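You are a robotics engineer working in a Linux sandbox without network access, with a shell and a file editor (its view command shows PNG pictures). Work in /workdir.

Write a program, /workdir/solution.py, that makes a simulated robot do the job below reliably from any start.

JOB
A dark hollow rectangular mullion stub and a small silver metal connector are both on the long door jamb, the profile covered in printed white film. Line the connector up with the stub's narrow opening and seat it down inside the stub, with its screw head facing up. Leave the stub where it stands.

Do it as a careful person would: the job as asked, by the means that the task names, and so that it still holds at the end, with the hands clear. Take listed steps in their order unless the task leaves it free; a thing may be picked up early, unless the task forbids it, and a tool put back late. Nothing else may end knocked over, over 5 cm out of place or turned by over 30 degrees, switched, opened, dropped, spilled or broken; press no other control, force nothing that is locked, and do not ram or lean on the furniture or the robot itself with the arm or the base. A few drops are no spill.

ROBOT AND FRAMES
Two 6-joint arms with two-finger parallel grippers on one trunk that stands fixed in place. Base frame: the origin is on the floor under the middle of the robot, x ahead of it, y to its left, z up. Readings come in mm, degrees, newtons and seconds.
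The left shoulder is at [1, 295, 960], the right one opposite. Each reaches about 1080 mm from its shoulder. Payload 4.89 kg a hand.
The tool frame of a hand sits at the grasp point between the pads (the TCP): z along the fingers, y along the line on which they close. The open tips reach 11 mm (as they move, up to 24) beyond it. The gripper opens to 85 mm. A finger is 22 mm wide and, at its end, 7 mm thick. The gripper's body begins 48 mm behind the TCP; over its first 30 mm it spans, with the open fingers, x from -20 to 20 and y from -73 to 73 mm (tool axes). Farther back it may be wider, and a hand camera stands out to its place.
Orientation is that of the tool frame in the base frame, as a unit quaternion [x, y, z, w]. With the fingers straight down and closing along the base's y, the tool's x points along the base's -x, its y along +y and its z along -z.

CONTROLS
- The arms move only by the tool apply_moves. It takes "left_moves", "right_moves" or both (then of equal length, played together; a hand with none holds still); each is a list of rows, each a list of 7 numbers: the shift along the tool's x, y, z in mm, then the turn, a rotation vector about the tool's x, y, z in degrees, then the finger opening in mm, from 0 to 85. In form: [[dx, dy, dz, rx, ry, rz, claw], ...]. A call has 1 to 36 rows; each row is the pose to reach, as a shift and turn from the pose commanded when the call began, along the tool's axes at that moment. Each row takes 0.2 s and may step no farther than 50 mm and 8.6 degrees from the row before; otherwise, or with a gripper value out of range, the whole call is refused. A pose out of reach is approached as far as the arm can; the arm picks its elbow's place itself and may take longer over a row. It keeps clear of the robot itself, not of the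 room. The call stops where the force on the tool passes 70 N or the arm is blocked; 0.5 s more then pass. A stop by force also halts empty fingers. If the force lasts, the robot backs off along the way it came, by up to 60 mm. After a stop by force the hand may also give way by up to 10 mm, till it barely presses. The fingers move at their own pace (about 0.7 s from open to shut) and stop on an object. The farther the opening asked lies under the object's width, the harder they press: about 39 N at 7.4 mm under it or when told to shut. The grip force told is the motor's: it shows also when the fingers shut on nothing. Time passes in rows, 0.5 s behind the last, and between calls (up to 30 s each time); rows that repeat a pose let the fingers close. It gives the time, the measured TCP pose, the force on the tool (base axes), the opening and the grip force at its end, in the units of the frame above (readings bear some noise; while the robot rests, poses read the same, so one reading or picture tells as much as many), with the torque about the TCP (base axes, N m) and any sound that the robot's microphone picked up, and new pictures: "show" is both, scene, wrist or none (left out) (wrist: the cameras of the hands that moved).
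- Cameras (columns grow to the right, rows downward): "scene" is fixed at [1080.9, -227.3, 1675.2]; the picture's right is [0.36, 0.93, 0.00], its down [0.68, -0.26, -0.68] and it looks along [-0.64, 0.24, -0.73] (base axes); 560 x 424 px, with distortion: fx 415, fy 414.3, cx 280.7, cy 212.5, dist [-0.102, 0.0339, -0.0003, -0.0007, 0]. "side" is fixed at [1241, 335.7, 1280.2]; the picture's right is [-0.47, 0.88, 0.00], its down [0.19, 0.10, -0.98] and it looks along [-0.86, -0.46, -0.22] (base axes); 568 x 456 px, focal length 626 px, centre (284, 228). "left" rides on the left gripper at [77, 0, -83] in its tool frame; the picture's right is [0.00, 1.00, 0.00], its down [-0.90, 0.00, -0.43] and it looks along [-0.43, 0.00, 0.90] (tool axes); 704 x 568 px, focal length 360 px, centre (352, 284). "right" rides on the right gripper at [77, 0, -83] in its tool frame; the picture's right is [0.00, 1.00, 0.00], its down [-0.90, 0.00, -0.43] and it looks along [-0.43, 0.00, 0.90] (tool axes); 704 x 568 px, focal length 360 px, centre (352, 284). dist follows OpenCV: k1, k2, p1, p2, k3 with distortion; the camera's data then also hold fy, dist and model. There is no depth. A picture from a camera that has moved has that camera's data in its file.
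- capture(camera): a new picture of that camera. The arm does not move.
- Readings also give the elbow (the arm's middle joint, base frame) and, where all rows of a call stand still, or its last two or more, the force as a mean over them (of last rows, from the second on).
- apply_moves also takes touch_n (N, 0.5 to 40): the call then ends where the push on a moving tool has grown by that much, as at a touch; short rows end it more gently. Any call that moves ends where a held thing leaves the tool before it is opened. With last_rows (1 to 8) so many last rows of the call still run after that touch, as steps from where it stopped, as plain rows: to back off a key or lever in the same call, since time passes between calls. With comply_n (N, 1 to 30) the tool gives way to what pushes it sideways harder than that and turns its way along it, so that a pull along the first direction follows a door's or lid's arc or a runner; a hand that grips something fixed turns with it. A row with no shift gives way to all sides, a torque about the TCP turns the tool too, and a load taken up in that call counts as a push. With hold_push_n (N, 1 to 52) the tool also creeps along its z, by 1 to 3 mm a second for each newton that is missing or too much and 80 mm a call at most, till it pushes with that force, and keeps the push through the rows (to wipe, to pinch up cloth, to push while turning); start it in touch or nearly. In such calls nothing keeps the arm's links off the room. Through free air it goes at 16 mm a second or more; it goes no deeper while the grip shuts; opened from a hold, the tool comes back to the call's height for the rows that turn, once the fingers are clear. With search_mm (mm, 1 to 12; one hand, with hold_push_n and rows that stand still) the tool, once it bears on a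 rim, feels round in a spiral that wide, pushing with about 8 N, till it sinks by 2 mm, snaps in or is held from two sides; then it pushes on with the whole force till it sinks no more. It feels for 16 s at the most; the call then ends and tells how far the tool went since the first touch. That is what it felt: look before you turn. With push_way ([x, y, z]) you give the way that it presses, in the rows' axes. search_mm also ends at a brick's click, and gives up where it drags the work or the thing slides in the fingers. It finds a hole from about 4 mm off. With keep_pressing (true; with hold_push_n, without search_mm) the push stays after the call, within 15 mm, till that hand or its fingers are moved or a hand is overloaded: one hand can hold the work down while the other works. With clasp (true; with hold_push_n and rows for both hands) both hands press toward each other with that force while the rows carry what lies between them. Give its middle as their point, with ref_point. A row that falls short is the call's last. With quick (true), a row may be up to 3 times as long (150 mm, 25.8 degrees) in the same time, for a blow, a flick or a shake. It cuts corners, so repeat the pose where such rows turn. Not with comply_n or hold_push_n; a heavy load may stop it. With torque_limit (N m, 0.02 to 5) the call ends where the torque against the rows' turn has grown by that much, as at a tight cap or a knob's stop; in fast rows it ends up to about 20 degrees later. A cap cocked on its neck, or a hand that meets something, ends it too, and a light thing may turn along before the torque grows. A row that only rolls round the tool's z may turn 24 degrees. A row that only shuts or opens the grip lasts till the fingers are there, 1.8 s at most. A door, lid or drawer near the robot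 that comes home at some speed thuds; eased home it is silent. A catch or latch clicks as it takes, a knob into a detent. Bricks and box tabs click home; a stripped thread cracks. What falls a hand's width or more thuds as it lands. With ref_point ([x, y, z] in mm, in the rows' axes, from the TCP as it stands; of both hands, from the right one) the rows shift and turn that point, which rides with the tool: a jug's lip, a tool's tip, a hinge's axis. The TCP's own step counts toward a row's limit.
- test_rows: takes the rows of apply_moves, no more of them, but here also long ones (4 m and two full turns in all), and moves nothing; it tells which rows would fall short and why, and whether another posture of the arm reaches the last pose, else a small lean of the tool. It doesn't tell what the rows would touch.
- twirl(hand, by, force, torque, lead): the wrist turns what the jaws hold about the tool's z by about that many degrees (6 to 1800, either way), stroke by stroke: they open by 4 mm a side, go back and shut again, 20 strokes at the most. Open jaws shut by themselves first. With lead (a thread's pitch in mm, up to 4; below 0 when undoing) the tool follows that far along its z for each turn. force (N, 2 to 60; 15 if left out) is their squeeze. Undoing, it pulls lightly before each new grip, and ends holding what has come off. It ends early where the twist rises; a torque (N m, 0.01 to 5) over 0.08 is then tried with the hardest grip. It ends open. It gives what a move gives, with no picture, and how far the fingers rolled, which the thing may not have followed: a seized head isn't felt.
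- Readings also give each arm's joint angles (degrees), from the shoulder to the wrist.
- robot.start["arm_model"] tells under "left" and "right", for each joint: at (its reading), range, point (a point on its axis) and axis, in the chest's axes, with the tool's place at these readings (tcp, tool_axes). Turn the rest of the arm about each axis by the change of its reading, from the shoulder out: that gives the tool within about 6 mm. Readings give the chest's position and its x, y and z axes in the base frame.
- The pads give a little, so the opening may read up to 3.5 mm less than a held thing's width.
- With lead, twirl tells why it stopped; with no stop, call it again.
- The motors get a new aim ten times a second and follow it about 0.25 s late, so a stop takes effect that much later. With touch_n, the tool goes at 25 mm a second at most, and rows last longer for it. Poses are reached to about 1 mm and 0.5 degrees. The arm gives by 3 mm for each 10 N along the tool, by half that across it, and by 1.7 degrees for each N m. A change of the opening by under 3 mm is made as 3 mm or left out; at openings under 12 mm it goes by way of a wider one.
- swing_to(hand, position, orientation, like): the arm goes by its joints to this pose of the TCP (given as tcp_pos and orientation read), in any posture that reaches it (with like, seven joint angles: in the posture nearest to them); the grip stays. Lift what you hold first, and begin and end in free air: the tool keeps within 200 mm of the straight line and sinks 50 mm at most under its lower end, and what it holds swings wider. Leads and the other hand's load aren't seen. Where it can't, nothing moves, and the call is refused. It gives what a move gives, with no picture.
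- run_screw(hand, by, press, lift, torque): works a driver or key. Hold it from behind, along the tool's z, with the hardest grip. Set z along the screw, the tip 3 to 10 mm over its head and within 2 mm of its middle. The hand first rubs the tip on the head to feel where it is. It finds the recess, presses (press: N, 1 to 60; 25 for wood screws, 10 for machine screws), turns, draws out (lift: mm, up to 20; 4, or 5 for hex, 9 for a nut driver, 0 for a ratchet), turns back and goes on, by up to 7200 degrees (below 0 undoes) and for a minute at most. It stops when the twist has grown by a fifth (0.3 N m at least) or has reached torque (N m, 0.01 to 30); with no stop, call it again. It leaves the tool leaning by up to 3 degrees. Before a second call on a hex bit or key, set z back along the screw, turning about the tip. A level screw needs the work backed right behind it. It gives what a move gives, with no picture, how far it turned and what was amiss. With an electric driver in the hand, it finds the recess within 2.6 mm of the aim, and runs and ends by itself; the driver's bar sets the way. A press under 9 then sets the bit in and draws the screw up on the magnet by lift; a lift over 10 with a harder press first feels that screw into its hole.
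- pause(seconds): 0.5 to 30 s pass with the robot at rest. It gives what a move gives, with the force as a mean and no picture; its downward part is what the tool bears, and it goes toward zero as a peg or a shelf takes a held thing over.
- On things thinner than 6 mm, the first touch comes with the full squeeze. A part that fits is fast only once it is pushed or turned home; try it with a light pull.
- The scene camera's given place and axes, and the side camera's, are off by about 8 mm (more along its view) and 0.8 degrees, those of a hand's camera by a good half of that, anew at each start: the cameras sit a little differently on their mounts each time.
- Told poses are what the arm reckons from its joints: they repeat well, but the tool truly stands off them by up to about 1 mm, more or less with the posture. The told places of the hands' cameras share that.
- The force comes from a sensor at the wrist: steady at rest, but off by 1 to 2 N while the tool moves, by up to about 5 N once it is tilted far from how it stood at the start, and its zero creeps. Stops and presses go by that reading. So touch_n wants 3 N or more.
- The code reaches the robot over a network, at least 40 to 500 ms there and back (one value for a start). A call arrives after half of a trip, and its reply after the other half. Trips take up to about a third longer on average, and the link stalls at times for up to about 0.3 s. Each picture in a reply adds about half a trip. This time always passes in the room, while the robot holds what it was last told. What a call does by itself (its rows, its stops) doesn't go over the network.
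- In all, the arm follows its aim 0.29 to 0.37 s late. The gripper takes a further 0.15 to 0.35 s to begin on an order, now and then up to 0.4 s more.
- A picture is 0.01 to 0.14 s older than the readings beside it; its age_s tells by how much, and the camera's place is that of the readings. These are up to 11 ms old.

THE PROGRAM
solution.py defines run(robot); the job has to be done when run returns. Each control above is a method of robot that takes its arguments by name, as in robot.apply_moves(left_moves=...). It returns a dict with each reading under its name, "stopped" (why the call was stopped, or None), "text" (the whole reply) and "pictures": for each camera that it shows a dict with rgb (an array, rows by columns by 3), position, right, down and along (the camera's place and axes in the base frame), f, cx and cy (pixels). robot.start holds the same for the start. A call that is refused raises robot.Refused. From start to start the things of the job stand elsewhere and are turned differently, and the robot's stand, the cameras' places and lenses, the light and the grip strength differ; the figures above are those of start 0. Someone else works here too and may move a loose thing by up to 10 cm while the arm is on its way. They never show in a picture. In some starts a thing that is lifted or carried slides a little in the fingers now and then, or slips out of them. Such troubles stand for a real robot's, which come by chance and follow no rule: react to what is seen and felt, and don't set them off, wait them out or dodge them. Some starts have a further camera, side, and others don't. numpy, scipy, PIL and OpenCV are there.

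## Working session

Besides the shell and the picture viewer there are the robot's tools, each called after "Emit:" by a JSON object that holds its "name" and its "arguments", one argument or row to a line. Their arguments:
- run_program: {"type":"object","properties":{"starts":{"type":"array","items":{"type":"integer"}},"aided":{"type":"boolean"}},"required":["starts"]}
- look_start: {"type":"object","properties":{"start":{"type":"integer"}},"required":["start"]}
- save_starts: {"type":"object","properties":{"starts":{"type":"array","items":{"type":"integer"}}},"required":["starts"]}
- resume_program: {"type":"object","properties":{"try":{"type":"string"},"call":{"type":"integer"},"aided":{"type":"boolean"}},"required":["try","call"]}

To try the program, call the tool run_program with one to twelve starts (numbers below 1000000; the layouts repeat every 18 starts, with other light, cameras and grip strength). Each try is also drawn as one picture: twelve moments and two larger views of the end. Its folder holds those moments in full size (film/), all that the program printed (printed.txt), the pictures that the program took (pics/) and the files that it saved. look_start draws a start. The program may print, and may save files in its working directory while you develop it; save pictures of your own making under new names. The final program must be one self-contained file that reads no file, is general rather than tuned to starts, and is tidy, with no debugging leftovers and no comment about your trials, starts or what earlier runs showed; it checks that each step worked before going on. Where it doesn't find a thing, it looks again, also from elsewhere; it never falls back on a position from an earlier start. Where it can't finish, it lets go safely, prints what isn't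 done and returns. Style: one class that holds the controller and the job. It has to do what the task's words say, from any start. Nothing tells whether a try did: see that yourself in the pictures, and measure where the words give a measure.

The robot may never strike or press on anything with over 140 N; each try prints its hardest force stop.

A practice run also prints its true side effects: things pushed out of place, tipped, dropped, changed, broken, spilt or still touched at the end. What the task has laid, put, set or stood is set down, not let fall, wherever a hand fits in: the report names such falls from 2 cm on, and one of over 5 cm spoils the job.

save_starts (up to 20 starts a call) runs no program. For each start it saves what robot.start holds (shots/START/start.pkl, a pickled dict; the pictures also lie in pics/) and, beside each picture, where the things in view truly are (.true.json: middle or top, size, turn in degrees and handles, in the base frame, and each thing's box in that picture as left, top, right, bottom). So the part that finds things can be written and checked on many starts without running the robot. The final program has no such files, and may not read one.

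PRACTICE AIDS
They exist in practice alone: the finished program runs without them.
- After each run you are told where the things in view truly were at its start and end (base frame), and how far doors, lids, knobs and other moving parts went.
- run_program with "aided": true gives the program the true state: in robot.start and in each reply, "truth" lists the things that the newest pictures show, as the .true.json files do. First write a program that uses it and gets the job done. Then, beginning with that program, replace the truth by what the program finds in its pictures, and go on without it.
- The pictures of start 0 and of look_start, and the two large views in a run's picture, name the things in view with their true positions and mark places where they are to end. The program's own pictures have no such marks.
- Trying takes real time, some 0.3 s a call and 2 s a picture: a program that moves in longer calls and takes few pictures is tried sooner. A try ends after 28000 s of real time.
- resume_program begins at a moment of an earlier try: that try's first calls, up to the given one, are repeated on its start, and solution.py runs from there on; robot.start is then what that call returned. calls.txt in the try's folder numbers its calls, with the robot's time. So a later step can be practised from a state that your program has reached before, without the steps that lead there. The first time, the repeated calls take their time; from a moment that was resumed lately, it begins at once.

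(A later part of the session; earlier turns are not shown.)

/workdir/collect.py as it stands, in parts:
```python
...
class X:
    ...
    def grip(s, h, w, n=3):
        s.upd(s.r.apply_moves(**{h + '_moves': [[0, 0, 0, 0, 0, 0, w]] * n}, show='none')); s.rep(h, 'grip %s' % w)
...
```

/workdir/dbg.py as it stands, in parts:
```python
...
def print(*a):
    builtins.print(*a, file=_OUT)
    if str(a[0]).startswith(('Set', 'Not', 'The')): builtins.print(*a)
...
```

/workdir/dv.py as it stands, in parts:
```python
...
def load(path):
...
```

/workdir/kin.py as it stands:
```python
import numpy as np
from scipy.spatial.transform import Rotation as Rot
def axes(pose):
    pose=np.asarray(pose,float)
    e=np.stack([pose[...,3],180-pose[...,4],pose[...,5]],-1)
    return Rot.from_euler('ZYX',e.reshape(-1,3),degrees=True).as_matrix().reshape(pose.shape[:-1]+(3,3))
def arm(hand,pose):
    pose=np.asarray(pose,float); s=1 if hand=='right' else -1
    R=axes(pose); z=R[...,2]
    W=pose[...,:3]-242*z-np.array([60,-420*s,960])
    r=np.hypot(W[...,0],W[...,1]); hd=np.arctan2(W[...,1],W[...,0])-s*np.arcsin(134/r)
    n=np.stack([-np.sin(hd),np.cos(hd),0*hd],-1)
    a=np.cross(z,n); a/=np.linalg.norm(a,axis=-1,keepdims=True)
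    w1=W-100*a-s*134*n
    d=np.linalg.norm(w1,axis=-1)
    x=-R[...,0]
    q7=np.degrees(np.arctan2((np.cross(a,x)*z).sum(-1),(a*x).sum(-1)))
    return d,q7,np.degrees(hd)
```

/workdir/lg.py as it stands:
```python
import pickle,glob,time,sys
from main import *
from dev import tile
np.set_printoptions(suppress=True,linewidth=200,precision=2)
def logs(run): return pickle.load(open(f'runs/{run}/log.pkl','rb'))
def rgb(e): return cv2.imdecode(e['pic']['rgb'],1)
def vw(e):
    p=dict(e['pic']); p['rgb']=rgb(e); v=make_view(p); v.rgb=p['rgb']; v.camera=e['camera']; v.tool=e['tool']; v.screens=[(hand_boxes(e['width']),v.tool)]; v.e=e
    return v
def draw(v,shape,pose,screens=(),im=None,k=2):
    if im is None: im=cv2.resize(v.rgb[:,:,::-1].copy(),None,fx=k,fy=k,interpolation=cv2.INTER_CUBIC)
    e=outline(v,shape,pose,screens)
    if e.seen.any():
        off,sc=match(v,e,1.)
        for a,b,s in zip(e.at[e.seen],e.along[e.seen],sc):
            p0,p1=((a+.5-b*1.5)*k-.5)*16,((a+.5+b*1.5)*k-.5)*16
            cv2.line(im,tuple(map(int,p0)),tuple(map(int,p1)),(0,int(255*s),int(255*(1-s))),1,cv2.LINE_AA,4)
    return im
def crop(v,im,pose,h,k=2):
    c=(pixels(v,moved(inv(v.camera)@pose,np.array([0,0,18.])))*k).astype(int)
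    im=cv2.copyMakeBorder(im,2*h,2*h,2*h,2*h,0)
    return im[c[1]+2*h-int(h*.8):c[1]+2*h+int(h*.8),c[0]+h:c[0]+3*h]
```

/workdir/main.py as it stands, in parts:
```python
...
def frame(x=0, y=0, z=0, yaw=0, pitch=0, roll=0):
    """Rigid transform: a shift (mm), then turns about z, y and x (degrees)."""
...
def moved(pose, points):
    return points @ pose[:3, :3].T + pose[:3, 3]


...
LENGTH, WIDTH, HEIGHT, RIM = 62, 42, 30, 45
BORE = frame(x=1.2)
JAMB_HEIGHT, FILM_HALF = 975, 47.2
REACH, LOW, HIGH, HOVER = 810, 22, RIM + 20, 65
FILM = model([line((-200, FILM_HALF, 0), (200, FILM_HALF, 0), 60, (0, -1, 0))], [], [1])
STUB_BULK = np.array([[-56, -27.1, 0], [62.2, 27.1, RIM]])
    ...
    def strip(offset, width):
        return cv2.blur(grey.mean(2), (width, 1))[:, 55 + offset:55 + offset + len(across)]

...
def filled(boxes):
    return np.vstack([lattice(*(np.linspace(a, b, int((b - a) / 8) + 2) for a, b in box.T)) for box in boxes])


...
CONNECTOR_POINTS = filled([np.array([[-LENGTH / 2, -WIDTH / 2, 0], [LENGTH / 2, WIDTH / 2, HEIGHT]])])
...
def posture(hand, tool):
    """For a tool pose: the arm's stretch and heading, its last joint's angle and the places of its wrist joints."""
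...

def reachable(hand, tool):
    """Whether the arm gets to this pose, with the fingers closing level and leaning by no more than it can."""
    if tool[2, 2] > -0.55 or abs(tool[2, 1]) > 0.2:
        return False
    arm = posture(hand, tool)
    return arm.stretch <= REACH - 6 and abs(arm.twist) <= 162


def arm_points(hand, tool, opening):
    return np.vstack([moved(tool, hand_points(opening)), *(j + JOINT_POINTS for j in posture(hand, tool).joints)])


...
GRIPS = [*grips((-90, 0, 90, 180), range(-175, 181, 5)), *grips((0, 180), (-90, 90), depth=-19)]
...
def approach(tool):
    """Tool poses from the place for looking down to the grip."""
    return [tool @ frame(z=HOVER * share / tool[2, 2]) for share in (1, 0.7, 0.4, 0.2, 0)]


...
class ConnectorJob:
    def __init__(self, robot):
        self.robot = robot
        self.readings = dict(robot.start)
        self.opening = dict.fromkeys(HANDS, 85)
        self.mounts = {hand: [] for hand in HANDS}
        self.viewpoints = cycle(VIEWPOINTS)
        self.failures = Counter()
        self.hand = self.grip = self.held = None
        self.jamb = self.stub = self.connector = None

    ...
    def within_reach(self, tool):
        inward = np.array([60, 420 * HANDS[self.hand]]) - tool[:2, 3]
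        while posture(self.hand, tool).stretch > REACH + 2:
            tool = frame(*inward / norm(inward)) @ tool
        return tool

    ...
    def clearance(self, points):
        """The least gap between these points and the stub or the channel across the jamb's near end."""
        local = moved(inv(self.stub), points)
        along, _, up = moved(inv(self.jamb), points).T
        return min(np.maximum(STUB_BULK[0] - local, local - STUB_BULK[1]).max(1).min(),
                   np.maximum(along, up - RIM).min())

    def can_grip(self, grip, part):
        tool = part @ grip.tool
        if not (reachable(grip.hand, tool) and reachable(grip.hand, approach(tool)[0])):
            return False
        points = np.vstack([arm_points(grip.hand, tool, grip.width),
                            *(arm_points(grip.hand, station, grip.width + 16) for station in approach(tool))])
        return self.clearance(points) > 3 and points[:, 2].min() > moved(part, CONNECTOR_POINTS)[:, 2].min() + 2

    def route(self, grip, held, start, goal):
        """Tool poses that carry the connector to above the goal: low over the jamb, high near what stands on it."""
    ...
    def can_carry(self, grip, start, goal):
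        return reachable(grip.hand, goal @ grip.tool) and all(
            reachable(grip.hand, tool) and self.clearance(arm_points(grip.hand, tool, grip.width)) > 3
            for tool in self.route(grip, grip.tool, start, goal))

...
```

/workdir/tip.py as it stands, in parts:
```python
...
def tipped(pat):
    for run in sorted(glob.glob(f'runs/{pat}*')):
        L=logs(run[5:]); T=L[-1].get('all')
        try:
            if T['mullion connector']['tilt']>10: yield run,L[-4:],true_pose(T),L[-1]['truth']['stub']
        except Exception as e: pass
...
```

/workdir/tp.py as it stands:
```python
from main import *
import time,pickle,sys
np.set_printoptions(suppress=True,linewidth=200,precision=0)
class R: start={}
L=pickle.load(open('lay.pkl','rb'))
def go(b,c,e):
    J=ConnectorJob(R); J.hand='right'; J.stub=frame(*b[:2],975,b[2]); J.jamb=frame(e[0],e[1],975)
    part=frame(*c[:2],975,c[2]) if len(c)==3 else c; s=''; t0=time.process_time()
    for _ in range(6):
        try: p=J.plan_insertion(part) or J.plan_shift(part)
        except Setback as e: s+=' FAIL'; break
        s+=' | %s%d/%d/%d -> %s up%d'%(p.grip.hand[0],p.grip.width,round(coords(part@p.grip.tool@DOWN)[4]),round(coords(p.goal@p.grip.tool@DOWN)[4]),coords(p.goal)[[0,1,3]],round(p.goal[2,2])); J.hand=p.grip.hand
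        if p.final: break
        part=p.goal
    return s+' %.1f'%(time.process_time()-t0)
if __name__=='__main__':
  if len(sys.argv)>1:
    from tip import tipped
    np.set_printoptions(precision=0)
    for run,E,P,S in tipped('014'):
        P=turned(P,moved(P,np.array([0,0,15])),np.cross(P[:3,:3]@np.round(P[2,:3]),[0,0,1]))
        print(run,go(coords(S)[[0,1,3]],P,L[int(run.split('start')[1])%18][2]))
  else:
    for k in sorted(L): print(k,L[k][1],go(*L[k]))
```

```bash
cd /workdir && grep -n -E "plan|moved|stopped|Set|held|thud" runs/018_start1032/dbg.txt | head -24 | cut -c1-230; echo; for f in runs/01[1-8]*/dbg.txt; do grep -H -B3 -A1 "left the tool" $f | grep -E "left the tool|moved|held" | cut -c6-230; done
```

```text
8:plan left 62 fetch [-90. -20.] [788.7  47.6 975.   93.9] t 40.5
10:   5 carry held [-0.1  0.7 -0.1 -0.   0.1  0.1] err [ 0.1  0.2 -1.4  0.4  0.4  0.2]
11:   6 set_down held [-0.1  0.9 -0.  -0.1  0.1  0.1] err [-0.1  0.5 -1.3 -0.3 -0.4  0.1]
12:   [call 28 stopped: stopped in row 8 (left hand): the force on the tool changed by as much as was asked; the c]
17:plan left 62 final [90. -0.] [699.   58.1 974.7 107.1] t 70.5
19:Set free at [25.9 52.  64.9 -8.4]
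20:   [call 43 apply_moves: mullion connector moved [ 755.   52. 1055.  -81.    0.] -> [780.  49. 996. -82.  90.]]
21:Setback: practice drop.
32:plan left 62 fetch [ 90. -90.] [783.   33.7 996.  157.7] t 127.8
34:   14 carry held [-0.  -0.9 -0.3 -0.2  0.1  0.8] err [  0.4 -14.4  14.    0.3   0.1  90.5]
35:   15 set_down held [ 0.  -1.  -0.3  0.1  0.   0.8] err [  0.5 -13.9  12.9  -0.5  -0.6  89.9]
36:   [call 72 stopped: stopped in row 8 (left hand): the force on the tool changed by as much as was asked; the c]
41:plan left 62 fetch [90. 55.] [838.7  47.3 975.   97.7] t 161.9
43:   18 carry held [ 0.   0.2 -1.5 -0.  -0.1  0.1] err [  0.9 -15.6  13.4   0.2  -0.1  90.1]
44:   19 set_down held [-0.3 -0.  -2.7  0.1  0.   0. ] err [-0.1  0.3 -2.8 -0.   0.  -0. ]
45:   [call 92 stopped: stopped in row 6 (left hand): the force on the tool changed by as much as was asked; the c]
47:   [call 93 apply_moves: mullion connector moved [ 839.   47. 1000.  -83.    0.] -> [838.  47. 990. -82.   0.]]
51:plan left 62 final [-90. -10.] [698.4  59.2 974.5 107.3] t 196.4
53:   22 carry held [-0.2  0.3  0.2 -0.1  0.   0.1] err [ 0.3 -0.1 -1.1 -0.5  0.1  0. ]
54:   [call 108 stopped: stopped in row 11 (left hand): the held thing left the tool; the commanded pose is now the]
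55:Setback: the connector slipped out of the fingers.
74:Setback: neither hand can get at the connector.
86:Setback: neither hand can get at the connector.
94:Setback: neither hand can get at the connector.

012_start36/dbg.txt:   [call 20 stopped: stopped in row 3 (right hand): the held thing left the tool; the commanded pose is now the]
012_start38/dbg.txt-   5 carry held [ 0.1 -0.1  1.  -0.2  0.1  0.1] err [ 0.4 -0.9 -0.1  0.2  0.1 -0.3]
012_start38/dbg.txt:   [call 26 stopped: stopped in row 8 (right hand): the held thing left the tool; the commanded pose is now the]
012_start38/dbg.txt-   11 carry held [ 0.2 -0.1  1.1 -0.2  0.  -0. ] err [ 0.9 -0.2  0.3 -0.4 -0.3 -0.1]
012_start38/dbg.txt:   [call 56 stopped: stopped in row 9 (right hand): the held thing left the tool; the commanded pose is now the]
012_start40/dbg.txt:   [call 20 stopped: stopped in row 3 (right hand): the held thing left the tool; the commanded pose is now the]
012_start43/dbg.txt-   5 carry held [ 0.   0.   0.3  0.1  0.6 -0. ] err [ 0.3  0.  -0.1 -0.2  0.5  0. ]
012_start43/dbg.txt:   [call 24 stopped: stopped in row 6 (right hand): the held thing left the tool; the commanded pose is now the]
012_start46/dbg.txt-   5 carry held [ 0.  -1.  -0.3  0.   0.  -0.5] err [-0.3 -0.4 -0.  -0.4  0.2 -0.2]
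012_start46/dbg.txt:   [call 24 stopped: stopped in row 5 (right hand): the held thing left the tool; the commanded pose is now the]
012_start47/dbg.txt-   5 carry held [-0.2  0.2  0.5 -0.2 -0.   0.4] err [-0.6 -1.3 -0.9 -0.4  0.4  0.5]
012_start47/dbg.txt:   [call 26 stopped: stopped in row 6 (left hand): the held thing left the tool; the commanded pose is now the ]
013_start81/dbg.txt-   5 carry held [-0.3  0.   0.5 -0.   0.4  0.4] err [-0.1 -0.3 -0.4  0.5  0.1  0.3]
013_start81/dbg.txt:   [call 24 stopped: stopped in row 7 (right hand): the held thing left the tool; the commanded pose is now the]
013_start86/dbg.txt:   [call 41 stopped: stopped in row 3 (left hand): the held thing left the tool; the commanded pose is now the ]
014_start18/dbg.txt:   [call 21 stopped: stopped in row 14 (right hand): the held thing left the tool; the commanded pose is now th]
014_start28/dbg.txt:   [call 21 stopped: stopped in row 5 (right hand): the held thing left the tool; the commanded pose is now the]
015_start1014/dbg.txt-   5 carry held [-0.1  0.7 -0.4 -0.1  0.  -0. ] err [ 0.5  0.4  0.9  0.1  0.1 -0.1]
015_start1014/dbg.txt:   [call 25 stopped: stopped in row 7 (left hand): the held thing left the tool; the commanded pose is now the ]
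015_start1014/dbg.txt-   11 carry held [-0.1  1.5  0.4  0.   0.  -0.3] err [-0.1  1.1  0.6 -0.3 -0.1 -0.4]
015_start1014/dbg.txt:   [call 50 stopped: stopped in row 7 (left hand): the held thing left the tool; the commanded pose is now the ]
015_start1016/dbg.txt:   [call 20 stopped: stopped in row 3 (right hand): the held thing left the tool; the commanded pose is now the]
016_start1018/dbg.txt:   [call 20 stopped: stopped in row 6 (right hand): the held thing left the tool; the commanded pose is now the]
016_start1020/dbg.txt:   [call 21 stopped: stopped in row 3 (right hand): the held thing left the tool; the commanded pose is now the]
016_start1020/dbg.txt-   10 carry held [-0.   0.3  0.5  0.1  0.   0. ] err [ 1.7 -0.2  0.7 -0.1  0.   0.4]
016_start1020/dbg.txt:   [call 49 stopped: stopped in row 7 (left hand): the held thing left the tool; the commanded pose is now the ]
016_start1020/dbg.txt:   [call 75 stopped: stopped in row 3 (left hand): the held thing left the tool; the commanded pose is now the ]
018_start1026/dbg.txt:   [call 20 stopped: stopped in row 3 (right hand): the held thing left the tool; the commanded pose is now the]
018_start1032/dbg.txt-   22 carry held [-0.2  0.3  0.2 -0.1  0.   0.1] err [ 0.3 -0.1 -1.1 -0.5  0.1  0. ]
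018_start1032/dbg.txt:   [call 108 stopped: stopped in row 11 (left hand): the held thing left the tool; the commanded pose is now the]
018_start1035/dbg.txt:   [call 22 stopped: stopped in row 7 (right hand): the held thing left the tool; the commanded pose is now the]
```

```bash
cd /workdir && export OMP_NUM_THREADS=1; cat tip.py; python - <<'E'
from tip import *
np.set_printoptions(suppress=True,precision=0,linewidth=200)
for run,E,P,S in tipped('014'):
    L=inv(S@BORE)@P
    print(run, moved(L,np.array([0,0,15.])), 'up', L[2,:3], 'x->', L[:2,0], [l for l in open(f'runs/{run}/printed.txt') if 'free' in l])
E
python tp.py t; sed -n 55,75p runs/018_start1032/dbg.txt | cut -c1-200
```

```text
from lg import *
def true_pose(T):
    c=np.array(T['mullion connector']['centre']); z=np.array(T['first connector screw']['centre'])-c
    y=np.array(T['first connector far cheek']['centre'])-np.array(T['first connector near cheek']['centre'])
    y/=norm(y); z=z-(z@y)*y; z/=norm(z); P=np.eye(4); P[:3,:3]=np.array([np.cross(y,z),y,z]).T; P[:3,3]=c
    return P@frame(z=-15)
def tipped(pat):
    for run in sorted(glob.glob(f'runs/{pat}*')):
        L=logs(run[5:]); T=L[-1].get('all')
        try:
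            if T['mullion connector']['tilt']>10: yield run,L[-4:],true_pose(T),L[-1]['truth']['stub']
        except Exception as e: pass
if __name__=='__main__':
  ims=[]
  for run,E,P,S in tipped('014'):
    row=[]
    for e in E[2:]:
        v=vw(e); scr=v.screens+[(STUB.boxes,S)]
        f=refine(v,CONNECTOR,P,[2,2,2,2,2,2],scr); print(run,round(f.quality,2),round(f.share,2),apart(P,f.pose))
        im=cv2.resize(v.rgb[:,:,::-1].copy(),None,fx=2,fy=2,interpolation=cv2.INTER_CUBIC)
        im=(255*(im/255.)**.7).astype(np.uint8)
        row.append(crop(v,im,P,150))
    ims+=row
  cv2.imwrite('v/a.png',tile(ims,4))
runs/014_start10  FAIL 0.3
runs/014_start22  | r42/0/0 -> [724.  -1.   0.] up0 | r42/45/-45 -> [709.  -0. -62.] up1 | r62/0/0 -> [590.  10. -27.] up1 3.2
runs/014_start24  | l62/0/0 -> [781.  35. -12.] up0 | l62/45/-45 -> [609.  50. -12.] up1 | l62/0/0 -> [698.  60. -73.] up1 2.6
runs/014_start27  FAIL 0.1
runs/014_start4  | r42/0/0 -> [724.  -1.   0.] up0 | r42/45/-45 -> [709.  -0. -62.] up1 | r62/0/0 -> [587.   5. -29.] up1 3.1
runs/014_start6  | l62/0/0 -> [808.  35.  -5.] up0 | l62/45/-45 -> [609.  50.  -5.] up1 | l62/0/0 -> [698.  60. -73.] up1 3.2
runs/014_start9  FAIL 1.6
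Setback: the connector slipped out of the fingers.
   23 look_from search stub 0.80 0.59 [698.3  59.9 974.7 -74.4] err [ 1.4  0.9 -0.3 -0.4]
   24 look_from search stub 0.74 0.60 [698.2  60.1 975.6 -74.4] err [ 1.2  0.9  0.6 -0.4]
   23 look_from search conn 0.49 0.54 [ 711.2   30.1 1007.7 -176.3] err [46.4  3.4 26.7 82.7]
   24 look_from search conn 0.50 0.69 [705.8  30.1 993.6 108.2] err [45.3 -1.9 12.6  7.2]
   24 look_from search conn 0.61 0.49 [717.2  74.4 996.6  96.5] err [ 4.  17.8 15.6 -4.5]
   24 look_from search conn 0.70 0.63 [ 713.8   37.6 1008.2  -21.4] err [39.5  7.4 27.2 57.6]
   24 look_from search conn 0.55 0.67 [ 738.1   29.1 1003.8 -164.4] err [ 52.5  29.7  22.8 -85.4]
   24 look_from search conn 0.52 0.48 [ 703.4   55.3 1006.8  107.2] err [20.2  0.5 25.8  6.2]
   26 look_from search stub 0.88 0.96 [697.4  61.3 974.1 -74.2] err [-0.2  0.5 -0.9 -0.2]
   27 look_from search stub 0.82 0.90 [697.2  61.5 973.7 -74.2] err [-0.4  0.4 -1.3 -0.2]
   26 look_from search conn 0.58 0.90 [712.5  77.7 995.7 101.2] err [-0.  13.8 14.7  0.2]
   26 look_from search conn 0.49 0.74 [ 671.9   80.4 1007.7  116.2] err [-10.5 -25.5  26.7  15.2]
   26 look_from search conn 0.57 0.80 [ 460.9   52.1 1001.2  -84.8] err [ -23.  -238.1   20.2   -5.8]
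   27 look_from search conn 0.70 0.71 [713.6  78.3 995.5 101.2] err [-0.4 15.  14.5  0.2]
   27 look_from search conn 0.52 1.00 [ 763.9   42.5 1002.6   77. ] err [ 44.2  57.5  21.6 -24. ]
   27 look_from search conn 0.50 1.00 [ 760.    75.2 1003.3    0. ] err [11.4 60.  22.3 79. ]
   28 look_from search conn 0.48 1.09 [ 899.9   68.1 1005.8  -91.1] err [ 45.1 195.9  24.8 -12.1]
seated False [-12.9  20.3  21.8  -4.6] stub [697.2  61.5 973.7 -74.2] jamb [525.5  50.5 973.   -0.1]
Setback: neither hand can get at the connector.
   29 look_from search stub 0.86 1.00 [698.2  59.9 974.5 -74.4] err [ 1.4  0.8 -0.5 -0.4]Traceback (most recent call last):
  File "<stdin>", line 5, in <module>
FileNotFoundError: [Errno 2] No such file or directory: 'runs/runs/014_start10/printed.txt'
```

```bash
cd /workdir && export OMP_NUM_THREADS=1; python - <<'E'
import pickle,numpy as np
np.set_printoptions(suppress=True,precision=0,linewidth=200)
L=pickle.load(open('lay.pkl','rb'))
for k in sorted(L):
    b,c,e=map(np.array,L[k]); print(k,'jamb',e[:2],'stub rel',b[:2]-e[:2],b[2],'conn rel',c[:2]-e[:2],c[2],'dist',np.hypot(*(b-c)[:2]).round())
E
cat > tp3.py <<'E'
from tp import *
rng=np.random.default_rng(int(sys.argv[1]))
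for n in range(int(sys.argv[2])):
    e=[rng.choice([524,574]),rng.choice([-50,0,50])]
    J=ConnectorJob(R); J.jamb=frame(e[0],e[1],975)
    while 1:
        b=[e[0]+rng.uniform(20,330),e[1]+rng.uniform(-32,32),rng.uniform(-180,180)]
        c=[e[0]+rng.uniform(180,470),e[1]+rng.uniform(-40,40),rng.uniform(-180,180)]
        J.stub=frame(*b[:2],975,b[2])
        if J.clearance(moved(frame(*c[:2],975,c[2]),CONNECTOR_POINTS))>15 and c[0]<1030 and b[0]<880 and moved(J.stub,filled([STUB_BULK]))[:,0].min()>e[0]-12: break
    print(np.array(e),np.array(b),np.array(c),round(J.clearance(moved(frame(*c[:2],975,c[2]),CONNECTOR_POINTS))),go(b,c,e),flush=True)
E
(timeout 500 python tp3.py 1 100 > /tmp/a1.txt &  timeout 500 python tp3.py 2 100 > /tmp/a2.txt; wait); cat /tmp/a1.txt /tmp/a2.txt | wc -l; cat /tmp/a1.txt /tmp/a2.txt | grep FAIL; cat /tmp/a1.txt /tmp/a2.txt | awk -F'|' '{c[NF-1]++} END{for(k in c) print k,c[k]}'
```

```text
0 jamb [524.   0.] stub rel [76. 14.] 108.0 conn rel [301.  -8.] 79.0 dist 226.0
1 jamb [574.   0.] stub rel [ 76. -30.] 180.0 conn rel [417.   3.] 43.0 dist 343.0
2 jamb [524.   0.] stub rel [ 58. -29.] 133.0 conn rel [378. -10.] 172.0 dist 321.0
3 jamb [574.   0.] stub rel [39.  8.] -102.0 conn rel [308.  16.] 139.0 dist 269.0
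4 jamb [524.   0.] stub rel [67.  9.] 154.0 conn rel [212. -28.] 17.0 dist 150.0
5 jamb [524. -50.] stub rel [76. 14.] -106.0 conn rel [429.  -9.] 81.0 dist 354.0
6 jamb [524.  50.] stub rel [174.  11.] -73.0 conn rel [381.  -9.] -116.0 dist 208.0
7 jamb [524. -50.] stub rel [223.  -2.] 84.0 conn rel [378.  11.] -157.0 dist 156.0
8 jamb [524.   0.] stub rel [107.  -5.] -21.0 conn rel [376. -27.] 166.0 dist 270.0
9 jamb [524. -50.] stub rel [213.  16.] -75.0 conn rel [354.  14.] -27.0 dist 141.0
10 jamb [524. -50.] stub rel [109.  18.] -146.0 conn rel [227.   1.] -21.0 dist 119.0
11 jamb [524.  50.] stub rel [ 64. -12.] 47.0 conn rel [451.  -3.] -146.0 dist 387.0
12 jamb [524.   0.] stub rel [20. 23.] -91.0 conn rel [235. -12.] -84.0 dist 218.0
13 jamb [574.   0.] stub rel [129.  18.] 1.0 conn rel [366.   3.] -85.0 dist 237.0
14 jamb [524.  50.] stub rel [316.  10.] -156.0 conn rel [436.  29.] -83.0 dist 121.0
15 jamb [574.  50.] stub rel [77.  7.] -148.0 conn rel [372.  19.] 122.0 dist 295.0
16 jamb [524.   0.] stub rel [116.   4.] 7.0 conn rel [444.  10.] 103.0 dist 328.0
17 jamb [524.   0.] stub rel [ 87. -20.] 180.0 conn rel [435.  38.] -11.0 dist 353.0
200
[574   0] [819.  10. -25.] [1006.   11.  112.] 70  FAIL 0.0
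[574  50] [ 868.   38. -172.] [ 994.   15. -147.] 28  FAIL 0.0
[574   0] [ 878.   23. -100.] [ 802.   33. -123.] 18  | l62/-5/-5 -> [ 634.    0. -123.] up1 FAIL 26.3
[524  50] [809.  73. -47.] [ 910.   78. -126.] 15  FAIL 0.1
[574  50] [845.  27. -13.] [998.  46.  36.] 45  FAIL 0.0
[574  50] [851.  37. -94.] [939.  52.  23.] 23  FAIL 0.1
[574   0] [870.  18. -65.] [1022.   -2.   70.] 66  FAIL 0.0
[524 -50] [ 801.  -20. -175.] [933. -32. 147.] 37  FAIL 4.6
[574   0] [858.  17.  58.] [1000.   13. -100.] 65  FAIL 0.0
[574  50] [ 795.   24. -110.] [994.  40. -86.] 123  FAIL 0.0
[574   0] [ 832.    3. -146.] [989. -14. -76.] 53  FAIL 0.0
[574  50] [ 872.   67. -172.] [755.  24.   6.] 28  | r62/0/0 -> [634.  50.   6.] up1 FAIL 37.2
[574 -50] [ 879.  -44. -115.] [ 966.  -54. -117.] 34  FAIL 0.1
0 11
1 85
2 102
3 2
```

```bash
cd /workdir && export OMP_NUM_THREADS=1; cat > tp4.py <<'E'
from tp import *
import re
for l in open('/tmp/a1.txt').readlines()+open('/tmp/a2.txt').readlines():
    if 'FAIL' not in l or '|' in l: continue
    n=[float(x) for x in re.findall(r'-?\d+\.?\d*',l)]
    e,b,c=n[:2],n[2:5],n[5:8]
    J=ConnectorJob(R); J.jamb=frame(e[0],e[1],975); J.stub=frame(*b[:2],975,b[2]); P=frame(*c[:2],975,c[2])
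    print(l.strip()); rows=[]
    for g in GRIPS:
        if abs(g.tilt)>70: continue
        tool=P@g.tool; a=[posture(g.hand,t) for t in (tool,approach(tool)[0])]
        st=max(x.stretch for x in a); tw=max(abs(x.twist) for x in a)
        pts=np.vstack([arm_points(g.hand,tool,g.width),*(arm_points(g.hand,s,g.width+16) for s in approach(tool))])
        cl=J.clearance(pts); lo=pts[:,2].min()-975
        bad=max(0,st-804)/2+max(0,tw-162)+max(0,3-cl)+max(0,2-lo)+max(0,abs(g.tilt)-55)
        rows.append((bad,g.hand,g.turn,g.tilt,round(st),round(a[0].stretch),round(tw),round(cl),round(lo)))
    for r in sorted(rows)[:3]: print('     %.0f'%r[0],r[1:])
E
python tp4.py; python - <<'E'
import pickle
s=pickle.load(open('shots/0/start.pkl','rb'))
for h in ('left','right'):
    print([j['range'] for j in s['arm_model'][h]['joints']] if 'joints' in s['arm_model'][h] else s['arm_model'][h])
E
```

```text
[574   0] [819.  10. -25.] [1006.   11.  112.] 70  FAIL 0.0
     3 ('left', 0, 55, 811, 811, 132, 35, 5)
     5 ('left', 0, 60, 805, 805, 135, 35, 5)
     8 ('left', 0, 50, 819, 819, 130, 35, 5)
[574  50] [ 868.   38. -172.] [ 994.   15. -147.] 28  FAIL 0.0
     3 ('right', 180, -40, 798, 798, 15, 0, 5)
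     6 ('left', -90, 45, 799, 799, 141, -3, 8)
     6 ('left', 90, -45, 799, 799, 42, -3, 2)
[524  50] [809.  73. -47.] [ 910.   78. -126.] 15  FAIL 0.1
     0 ('right', 0, 30, 798, 798, 148, 3, 5)
     0 ('right', 180, -30, 798, 798, 33, 3, 5)
     3 ('right', 0, 35, 781, 781, 149, 0, 5)
[574  50] [845.  27. -13.] [998.  46.  36.] 45  FAIL 0.0
     0 ('left', 90, 50, 777, 777, 144, 3, 8)
     1 ('left', -90, -45, 788, 788, 41, 2, 2)
     1 ('left', 90, 45, 788, 788, 142, 2, 8)
[574  50] [851.  37. -94.] [939.  52.  23.] 23  FAIL 0.1
     1 ('left', 180, 30, 797, 797, 141, 2, 5)
     3 ('left', 180, 35, 783, 783, 142, 0, 5)
     5 ('left', 180, 25, 814, 811, 141, 5, 6)
[574   0] [870.  18. -65.] [1022.   -2.   70.] 66  FAIL 0.0
     15 ('right', 180, 55, 833, 833, 130, 17, 5)
     15 ('left', 90, 50, 794, 794, 177, 4, 8)
     16 ('left', 90, 45, 806, 806, 177, 9, 8)
[524 -50] [ 801.  -20. -175.] [933. -32. 147.] 37  FAIL 4.6
     0 ('right', 0, 40, 798, 798, 130, 6, 5)
     0 ('right', 0, 45, 790, 790, 131, 3, 5)
     1 ('left', 180, -25, 807, 807, 14, 6, 6)
[574   0] [858.  17.  58.] [1000.   13. -100.] 65  FAIL 0.0
     2 ('right', -90, 55, 806, 806, 159, 3, 8)
     5 ('right', -90, 50, 813, 813, 157, 7, 8)
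     9 ('right', -90, 45, 823, 823, 156, 9, 8)
[574  50] [ 795.   24. -110.] [994.  40. -86.] 123  FAIL 0.0
     1 ('left', -90, 40, 796, 796, 163, 42, 8)
     2 ('left', 90, -40, 796, 796, 18, 1, 8)
     2 ('left', -90, 45, 783, 783, 164, 26, 8)
[574   0] [ 832.    3. -146.] [989. -14. -76.] 53  FAIL 0.0
     3 ('right', 90, -35, 802, 802, 2, 0, 8)
     4 ('left', -90, 50, 812, 812, 153, 4, 8)
     5 ('left', -90, 55, 806, 806, 155, -1, 8)
[574 -50] [ 879.  -44. -115.] [ 966.  -54. -117.] 34  FAIL 0.1
     0 ('right', -90, 40, 803, 803, 139, 6, 8)
     0 ('right', -90, 45, 794, 794, 141, 3, 8)
     5 ('right', -90, 35, 814, 814, 138, 9, 8)
{'at': [25.51, -8.33, 0.0, 77.44, 69.09, 89.99, 25.5], 'range': [[-170.0, 170.0], [-95.0, 112.0], [0.0, 0.0], [2.0, 164.0], [-66.0, 273.0], [-170.0, 170.0], [-175.0, 175.0]], 'point': [[60.0, 420.0, 0.0], [0.6, 295.5, 0.0], [0.6, 295.5, 0.0], [1.4, 440.2, 420.5], [331.9, 282.5, 560.3], [277.2, 167.9, 560.3], [367.4, 124.8, 460.3]], 'axis': [[0.0, 0.0, -1.0], [0.4307, 0.9025, 0.0], [0.0, 0.0, 0.0], [0.4307, 0.9025, 0.0], [-0.4307, -0.9025, 0.0], [0.9025, -0.4307, -0.0003], [0.0003, 0.0, 1.0]], 'slides': [False, False, False, False, False, False, False], 'tcp': [367.4, 124.8, 318.2], 'tool_axes': [[-1.0, 0.0001, 0.0003], [0.0001, 1.0, 0.0], [-0.0003, 0.0, -1.0]]}
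{'at': [16.82, -4.6, 0.0, 78.64, 74.01, 89.98, 16.86], 'range': [[-170.0, 170.0], [-95.0, 112.0], [0.0, 0.0], [2.0, 164.0], [-66.0, 273.0], [-170.0, 170.0], [-175.0, 175.0]], 'point': [[60.0, -420.0, 0.0], [20.1, -287.9, 0.0], [20.1, -287.9, 0.0], [25.3, -423.2, 423.6], [386.1, -314.1, 531.4], [349.3, -192.6, 531.4], [445.0, -163.6, 431.4]], 'axis': [[0.0, 0.0, 1.0], [-0.2893, 0.9572, 0.0], [0.0, 0.0, 0.0], [-0.2893, 0.9572, 0.0], [0.2893, -0.9572, 0.0], [-0.9572, -0.2893, 0.0005], [-0.0005, 0.0002, -1.0]], 'slides': [False, False, False, False, False, False, False], 'tcp': [444.9, -163.6, 289.3], 'tool_axes': [[-1.0, 0.0006, 0.0005], [0.0006, 1.0, 0.0002], [-0.0005, 0.0002, -1.0]]}
```

```bash
cd /workdir && export OMP_NUM_THREADS=1; cp main.py main_v4.py; python - <<'E'
s=open('main.py').read()
def rep(a,b,n=1):
    global s
    assert s.count(a)==n,(s.count(a),a)
    s=s.replace(a,b)
rep('''def reachable(hand, tool):
    """Whether the arm gets to this pose, with the fingers closing level and leaning by no more than it can."""
    if tool[2, 2] > -0.55 or abs(tool[2, 1]) > 0.2:
        return False
    arm = posture(hand, tool)
    return arm.stretch <= REACH - 6 and abs(arm.twist) <= 162


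''','')
rep('''    def can_grip(self, grip, part):''','''    def reachable(self, grip, tool):
        """Whether the arm gets to this pose, with the fingers closing level and leaning by no more than they can."""
        if tool[2, 2] > -0.55 or abs(tool[2, 1]) > 0.2:
            return False
        arm = posture(grip.hand, tool)
        return arm.stretch < REACH - 2 * self.margin and abs(arm.twist) < TWIST - self.margin

    def can_grip(self, grip, part):''')
s=s.replace("reachable(grip.hand, ","self.reachable(grip, ")
rep("self.clearance(points) > 3 and points[:, 2].min() > moved(part, CONNECTOR_POINTS)[:, 2].min() + 2","self.clearance(points) > self.margin and points[:, 2].min() > moved(part, CONNECTOR_POINTS)[:, 2].min() + 2")
rep("arm_points(grip.hand, tool, grip.width)) > 3","arm_points(grip.hand, tool, grip.width)) > self.margin")
rep("REACH, LOW, HIGH, HOVER = 810, 22, RIM + 20, 65","REACH, TWIST = 810, 165\nLOW, HIGH, HOVER = 22, RIM + 20, 65")
rep("        self.failures = Counter()\n","        self.failures = Counter()\n        self.margin = 3\n")
open('main.py','w').write(s)
s=open('tp.py').read()
s=s.replace("def go(b,c,e):\n    J=ConnectorJob(R);","def go(b,c,e,m=3):\n    J=ConnectorJob(R); J.margin=m;")
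open('tp.py','w').write(s)
E
cat > tp5.py <<'E'
from tp import *
import re
for l in open('/tmp/a1.txt').readlines()+open('/tmp/a2.txt').readlines():
    if 'FAIL' not in l: continue
    n=[float(x) for x in re.findall(r'-?\d+\.?\d*',l)]
    e,b,c=n[:2],n[2:5],n[5:8]
    print(e,b,c,n[8],go(b,c,e,float(sys.argv[1])),flush=True)
E
(python tp5.py 0 > /tmp/b1.txt & python tp5.py -2 > /tmp/b2.txt; wait); cat /tmp/b1.txt; echo; cat /tmp/b2.txt; grep -n "REACH\|def test\|stretch" kin.py t*.py | head -20
```

```text
[574.0, 0.0] [819.0, 10.0, -25.0] [1006.0, 11.0, 112.0] 70.0  FAIL 0.0
[574.0, 50.0] [868.0, 38.0, -172.0] [994.0, 15.0, -147.0] 28.0  FAIL 0.1
[574.0, 0.0] [878.0, 23.0, -100.0] [802.0, 33.0, -123.0] 18.0  | l62/-15/-15 -> [ 878.   22. -100.] up1 0.0
[524.0, 50.0] [809.0, 73.0, -47.0] [910.0, 78.0, -126.0] 15.0  | r42/35/35 -> [709.  50. -66.] up1 | l62/0/0 -> [810.  72. -47.] up1 1.9
[574.0, 50.0] [845.0, 27.0, -13.0] [998.0, 46.0, 36.0] 45.0  | l62/45/45 -> [634.  50. -24.] up1 FAIL 32.2
[574.0, 50.0] [851.0, 37.0, -94.0] [939.0, 52.0, 23.0] 23.0  FAIL 7.9
[574.0, 0.0] [870.0, 18.0, -65.0] [1022.0, -2.0, 70.0] 66.0  FAIL 0.0
[524.0, -50.0] [801.0, -20.0, -175.0] [933.0, -32.0, 147.0] 37.0  | r62/25/25 -> [684. -50. 177.] up1 | r62/5/5 -> [ 800.  -20. -175.] up1 6.0
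[574.0, 0.0] [858.0, 17.0, 58.0] [1000.0, 13.0, -100.0] 65.0  FAIL 6.4
[574.0, 50.0] [795.0, 24.0, -110.0] [994.0, 40.0, -86.0] 123.0  | l62/40/40 -> [709.  50. -86.] up1 | l62/0/0 -> [ 795.   23. -110.] up1 2.6
[574.0, 0.0] [832.0, 3.0, -146.0] [989.0, -14.0, -76.0] 53.0  FAIL 0.0
[574.0, 50.0] [872.0, 67.0, -172.0] [755.0, 24.0, 6.0] 28.0  | r62/0/0 -> [634.  50.   6.] up1 FAIL 45.1
[574.0, -50.0] [879.0, -44.0, -115.0] [966.0, -54.0, -117.0] 34.0  | r62/45/45 -> [634. -50. -87.] up1 FAIL 32.9

[574.0, 0.0] [819.0, 10.0, -25.0] [1006.0, 11.0, 112.0] 70.0  FAIL 4.2
[574.0, 50.0] [868.0, 38.0, -172.0] [994.0, 15.0, -147.0] 28.0  FAIL 17.8
[574.0, 0.0] [878.0, 23.0, -100.0] [802.0, 33.0, -123.0] 18.0  | l62/-15/-15 -> [ 878.   22. -100.] up1 0.1
[524.0, 50.0] [809.0, 73.0, -47.0] [910.0, 78.0, -126.0] 15.0  | l62/-15/-15 -> [810.  72. -47.] up1 0.0
[574.0, 50.0] [845.0, 27.0, -13.0] [998.0, 46.0, 36.0] 45.0  | l62/45/45 -> [634.  50. -24.] up1 FAIL 47.8
[574.0, 50.0] [851.0, 37.0, -94.0] [939.0, 52.0, 23.0] 23.0  | l42/35/35 -> [759.  50.  23.] up1 | l62/10/10 -> [851.  36. -94.] up1 7.9
[574.0, 0.0] [870.0, 18.0, -65.0] [1022.0, -2.0, 70.0] 66.0  FAIL 0.0
[524.0, -50.0] [801.0, -20.0, -175.0] [933.0, -32.0, 147.0] 37.0  | r62/25/25 -> [684. -50. 177.] up1 | r62/0/0 -> [ 800.  -20. -175.] up1 2.3
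[574.0, 0.0] [858.0, 17.0, 58.0] [1000.0, 13.0, -100.0] 65.0  FAIL 5.1
[574.0, 50.0] [795.0, 24.0, -110.0] [994.0, 40.0, -86.0] 123.0  | l62/40/40 -> [709.  50. -86.] up1 | l62/0/0 -> [ 795.   23. -110.] up1 2.9
[574.0, 0.0] [832.0, 3.0, -146.0] [989.0, -14.0, -76.0] 53.0  FAIL 6.0
[574.0, 50.0] [872.0, 67.0, -172.0] [755.0, 24.0, 6.0] 28.0  | r62/0/0 -> [634.  50.   6.] up1 FAIL 45.9
[574.0, -50.0] [879.0, -44.0, -115.0] [966.0, -54.0, -117.0] 34.0  | r62/45/45 -> [634. -50. -87.] up1 FAIL 46.9
t9.py:12:    print(coords(t@inv(g.tool)), to_aim('left',t)[3:], round(p.stretch), round(p.twist), round(J.clearance(arm_points('left',t,62)),1), round(J.clearance(moved(t@inv(g.tool),CONNECTOR_POINTS)),1))
tp4.py:12:        st=max(x.stretch for x in a); tw=max(abs(x.twist) for x in a)
tp4.py:16:        rows.append((bad,g.hand,g.turn,g.tilt,round(st),round(a[0].stretch),round(tw),round(cl),round(lo)))
```

```bash
cd /workdir && export OMP_NUM_THREADS=1; python - <<'E'
s=open('main.py').read()
def rep(a,b,n=1):
    global s
    assert s.count(a)==n,(s.count(a),a)
    s=s.replace(a,b)
rep("REACH, TWIST = 810, 165","REACH, TWIST = 812, 166")
rep("stretch > REACH + 2:","stretch > REACH:")
rep("self.margin = 3","self.margin = 4")
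rep("def reachable(self, grip, tool):","def reachable(self, grip, tool, slack=0):")
rep("arm.stretch < REACH - 2 * self.margin and","arm.stretch < REACH + slack - 2 * self.margin and")
rep("""        return self.reachable(grip, goal @ grip.tool) and all(
            self.reachable(grip, tool) and self.clearance(arm_points(grip.hand, tool, grip.width)) > self.margin
            for tool in self.route(grip, grip.tool, start, goal))
""","""        return self.reachable(grip, frame(z=HIGH) @ goal @ grip.tool) and all(
            self.reachable(grip, tool, 15) and self.clearance(arm_points(grip.hand, tool, grip.width)) > self.margin
            for tool in self.route(grip, grip.tool, start, goal))
""")
open('main.py','w').write(s)
s=open('tp.py').read()
s=s.replace("m=3","m=4")
open('tp.py','w').write(s)
E
(python tp5.py 0 > /tmp/b1.txt & python tp.py > /tmp/b2.txt; wait); cat /tmp/b1.txt; echo; cat /tmp/b2.txt
```

```text
[574.0, 0.0] [819.0, 10.0, -25.0] [1006.0, 11.0, 112.0] 70.0  | l42/55/55 -> [684.   0.  82.] up1 | r62/10/10 -> [820.   9. -25.] up1 1.5
[574.0, 50.0] [868.0, 38.0, -172.0] [994.0, 15.0, -147.0] 28.0  FAIL 0.1
[574.0, 0.0] [878.0, 23.0, -100.0] [802.0, 33.0, -123.0] 18.0  | l62/-15/-15 -> [ 878.   22. -100.] up1 0.0
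[524.0, 50.0] [809.0, 73.0, -47.0] [910.0, 78.0, -126.0] 15.0  | r42/30/30 -> [709.  50. -66.] up1 | l62/0/0 -> [810.  72. -47.] up1 1.7
[574.0, 50.0] [845.0, 27.0, -13.0] [998.0, 46.0, 36.0] 45.0  | l62/40/40 -> [634.  50. -24.] up1 FAIL 17.1
[574.0, 50.0] [851.0, 37.0, -94.0] [939.0, 52.0, 23.0] 23.0  | l42/30/30 -> [759.  50.  53.] up1 | l62/-10/-10 -> [851.  36.  86.] up1 4.8
[574.0, 0.0] [870.0, 18.0, -65.0] [1022.0, -2.0, 70.0] 66.0  FAIL 0.0
[524.0, -50.0] [801.0, -20.0, -175.0] [933.0, -32.0, 147.0] 37.0  | r62/25/25 -> [684. -50. 177.] up1 | r62/0/0 -> [ 800.  -20. -175.] up1 1.7
[574.0, 0.0] [858.0, 17.0, 58.0] [1000.0, 13.0, -100.0] 65.0  | r62/55/55 -> [ 759.    0. -130.] up1 | l62/15/15 -> [ 859.   18. -122.] up1 3.2
[574.0, 50.0] [795.0, 24.0, -110.0] [994.0, 40.0, -86.0] 123.0  | l62/35/35 -> [709.  50. -86.] up1 | l62/0/0 -> [ 795.   23. -110.] up1 1.6
[574.0, 0.0] [832.0, 3.0, -146.0] [989.0, -14.0, -76.0] 53.0  FAIL 0.0
[574.0, 50.0] [872.0, 67.0, -172.0] [755.0, 24.0, 6.0] 28.0  | r62/0/0 -> [634.  50.   6.] up1 FAIL 22.5
[574.0, -50.0] [879.0, -44.0, -115.0] [966.0, -54.0, -117.0] 34.0  | r62/40/40 -> [634. -50. -87.] up1 FAIL 20.7

0 [825.0, -8.0, 79.0]  | r62/-10/-10 -> [600.  15. 108.] up1 0.0
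1 [991.0, 3.0, 43.0]  | l62/40/40 -> [759.   0. -17.] up1 | l62/0/0 -> [649. -30.  -0.] up1 1.2
2 [902.0, -10.0, 172.0]  | r42/20/20 -> [709.   0. 142.] up1 | r62/0/0 -> [581. -28. 133.] up1 3.0
3 [882.0, 16.0, 139.0]  | r62/20/20 -> [734.   0. 139.] up1 | r62/0/0 -> [613.   7.  78.] up1 2.3
4 [736.0, -28.0, 17.0]  | r62/0/0 -> [590.  10. -26.] up1 0.0
5 [953.0, -59.0, 81.0]  | r62/30/30 -> [759. -50.  81.] up1 | r62/0/0 -> [600. -37.  74.] up1 2.9
6 [905.0, 41.0, -116.0]  | l62/-15/-15 -> [698.  60. -73.] up1 0.0
7 [902.0, -39.0, -157.0]  | r42/-20/-20 -> [859. -50. -97.] up1 | r62/10/10 -> [747. -51. -96.] up1 1.8
8 [900.0, -27.0, 166.0]  | r62/25/25 -> [759.   0. 136.] up1 | r62/0/0 -> [632.  -5. 159.] up1 1.6
9 [878.0, -36.0, -27.0]  | r62/-15/-15 -> [737. -35. -75.] up1 0.0
10 [751.0, -49.0, -21.0]  | r62/0/0 -> [632. -33.  34.] up1 0.0
11 [975.0, 47.0, -146.0]  | l62/35/35 -> [ 734.   50. -146.] up1 | l62/0/0 -> [ 589.   39. -133.] up1 1.8
12 [759.0, -12.0, -84.0]  | r62/0/0 -> [544.  22. -91.] up1 0.0
13 [940.0, 3.0, -85.0]  | l62/30/30 -> [834.   0. -85.] up1 | l62/10/10 -> [704.  18.   1.] up1 0.6
14 [960.0, 79.0, -83.0]  | l62/25/25 -> [734.  50. -83.] up1 | l62/10/10 -> [839.  60.  24.] up1 5.1
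15 [946.0, 69.0, 122.0]  | l62/35/35 -> [759.  50.  92.] up1 | l62/0/0 -> [650.  56.  32.] up1 1.3
16 [968.0, 10.0, 103.0]  | l62/40/40 -> [759.   0. 103.] up1 | l62/0/0 -> [ 641.    4. -173.] up1 1.5
17 [959.0, 38.0, -11.0]  | l42/-25/-25 -> [759.   0. -41.] up1 | l62/0/0 -> [610. -20.  -0.] up1 1.3
```

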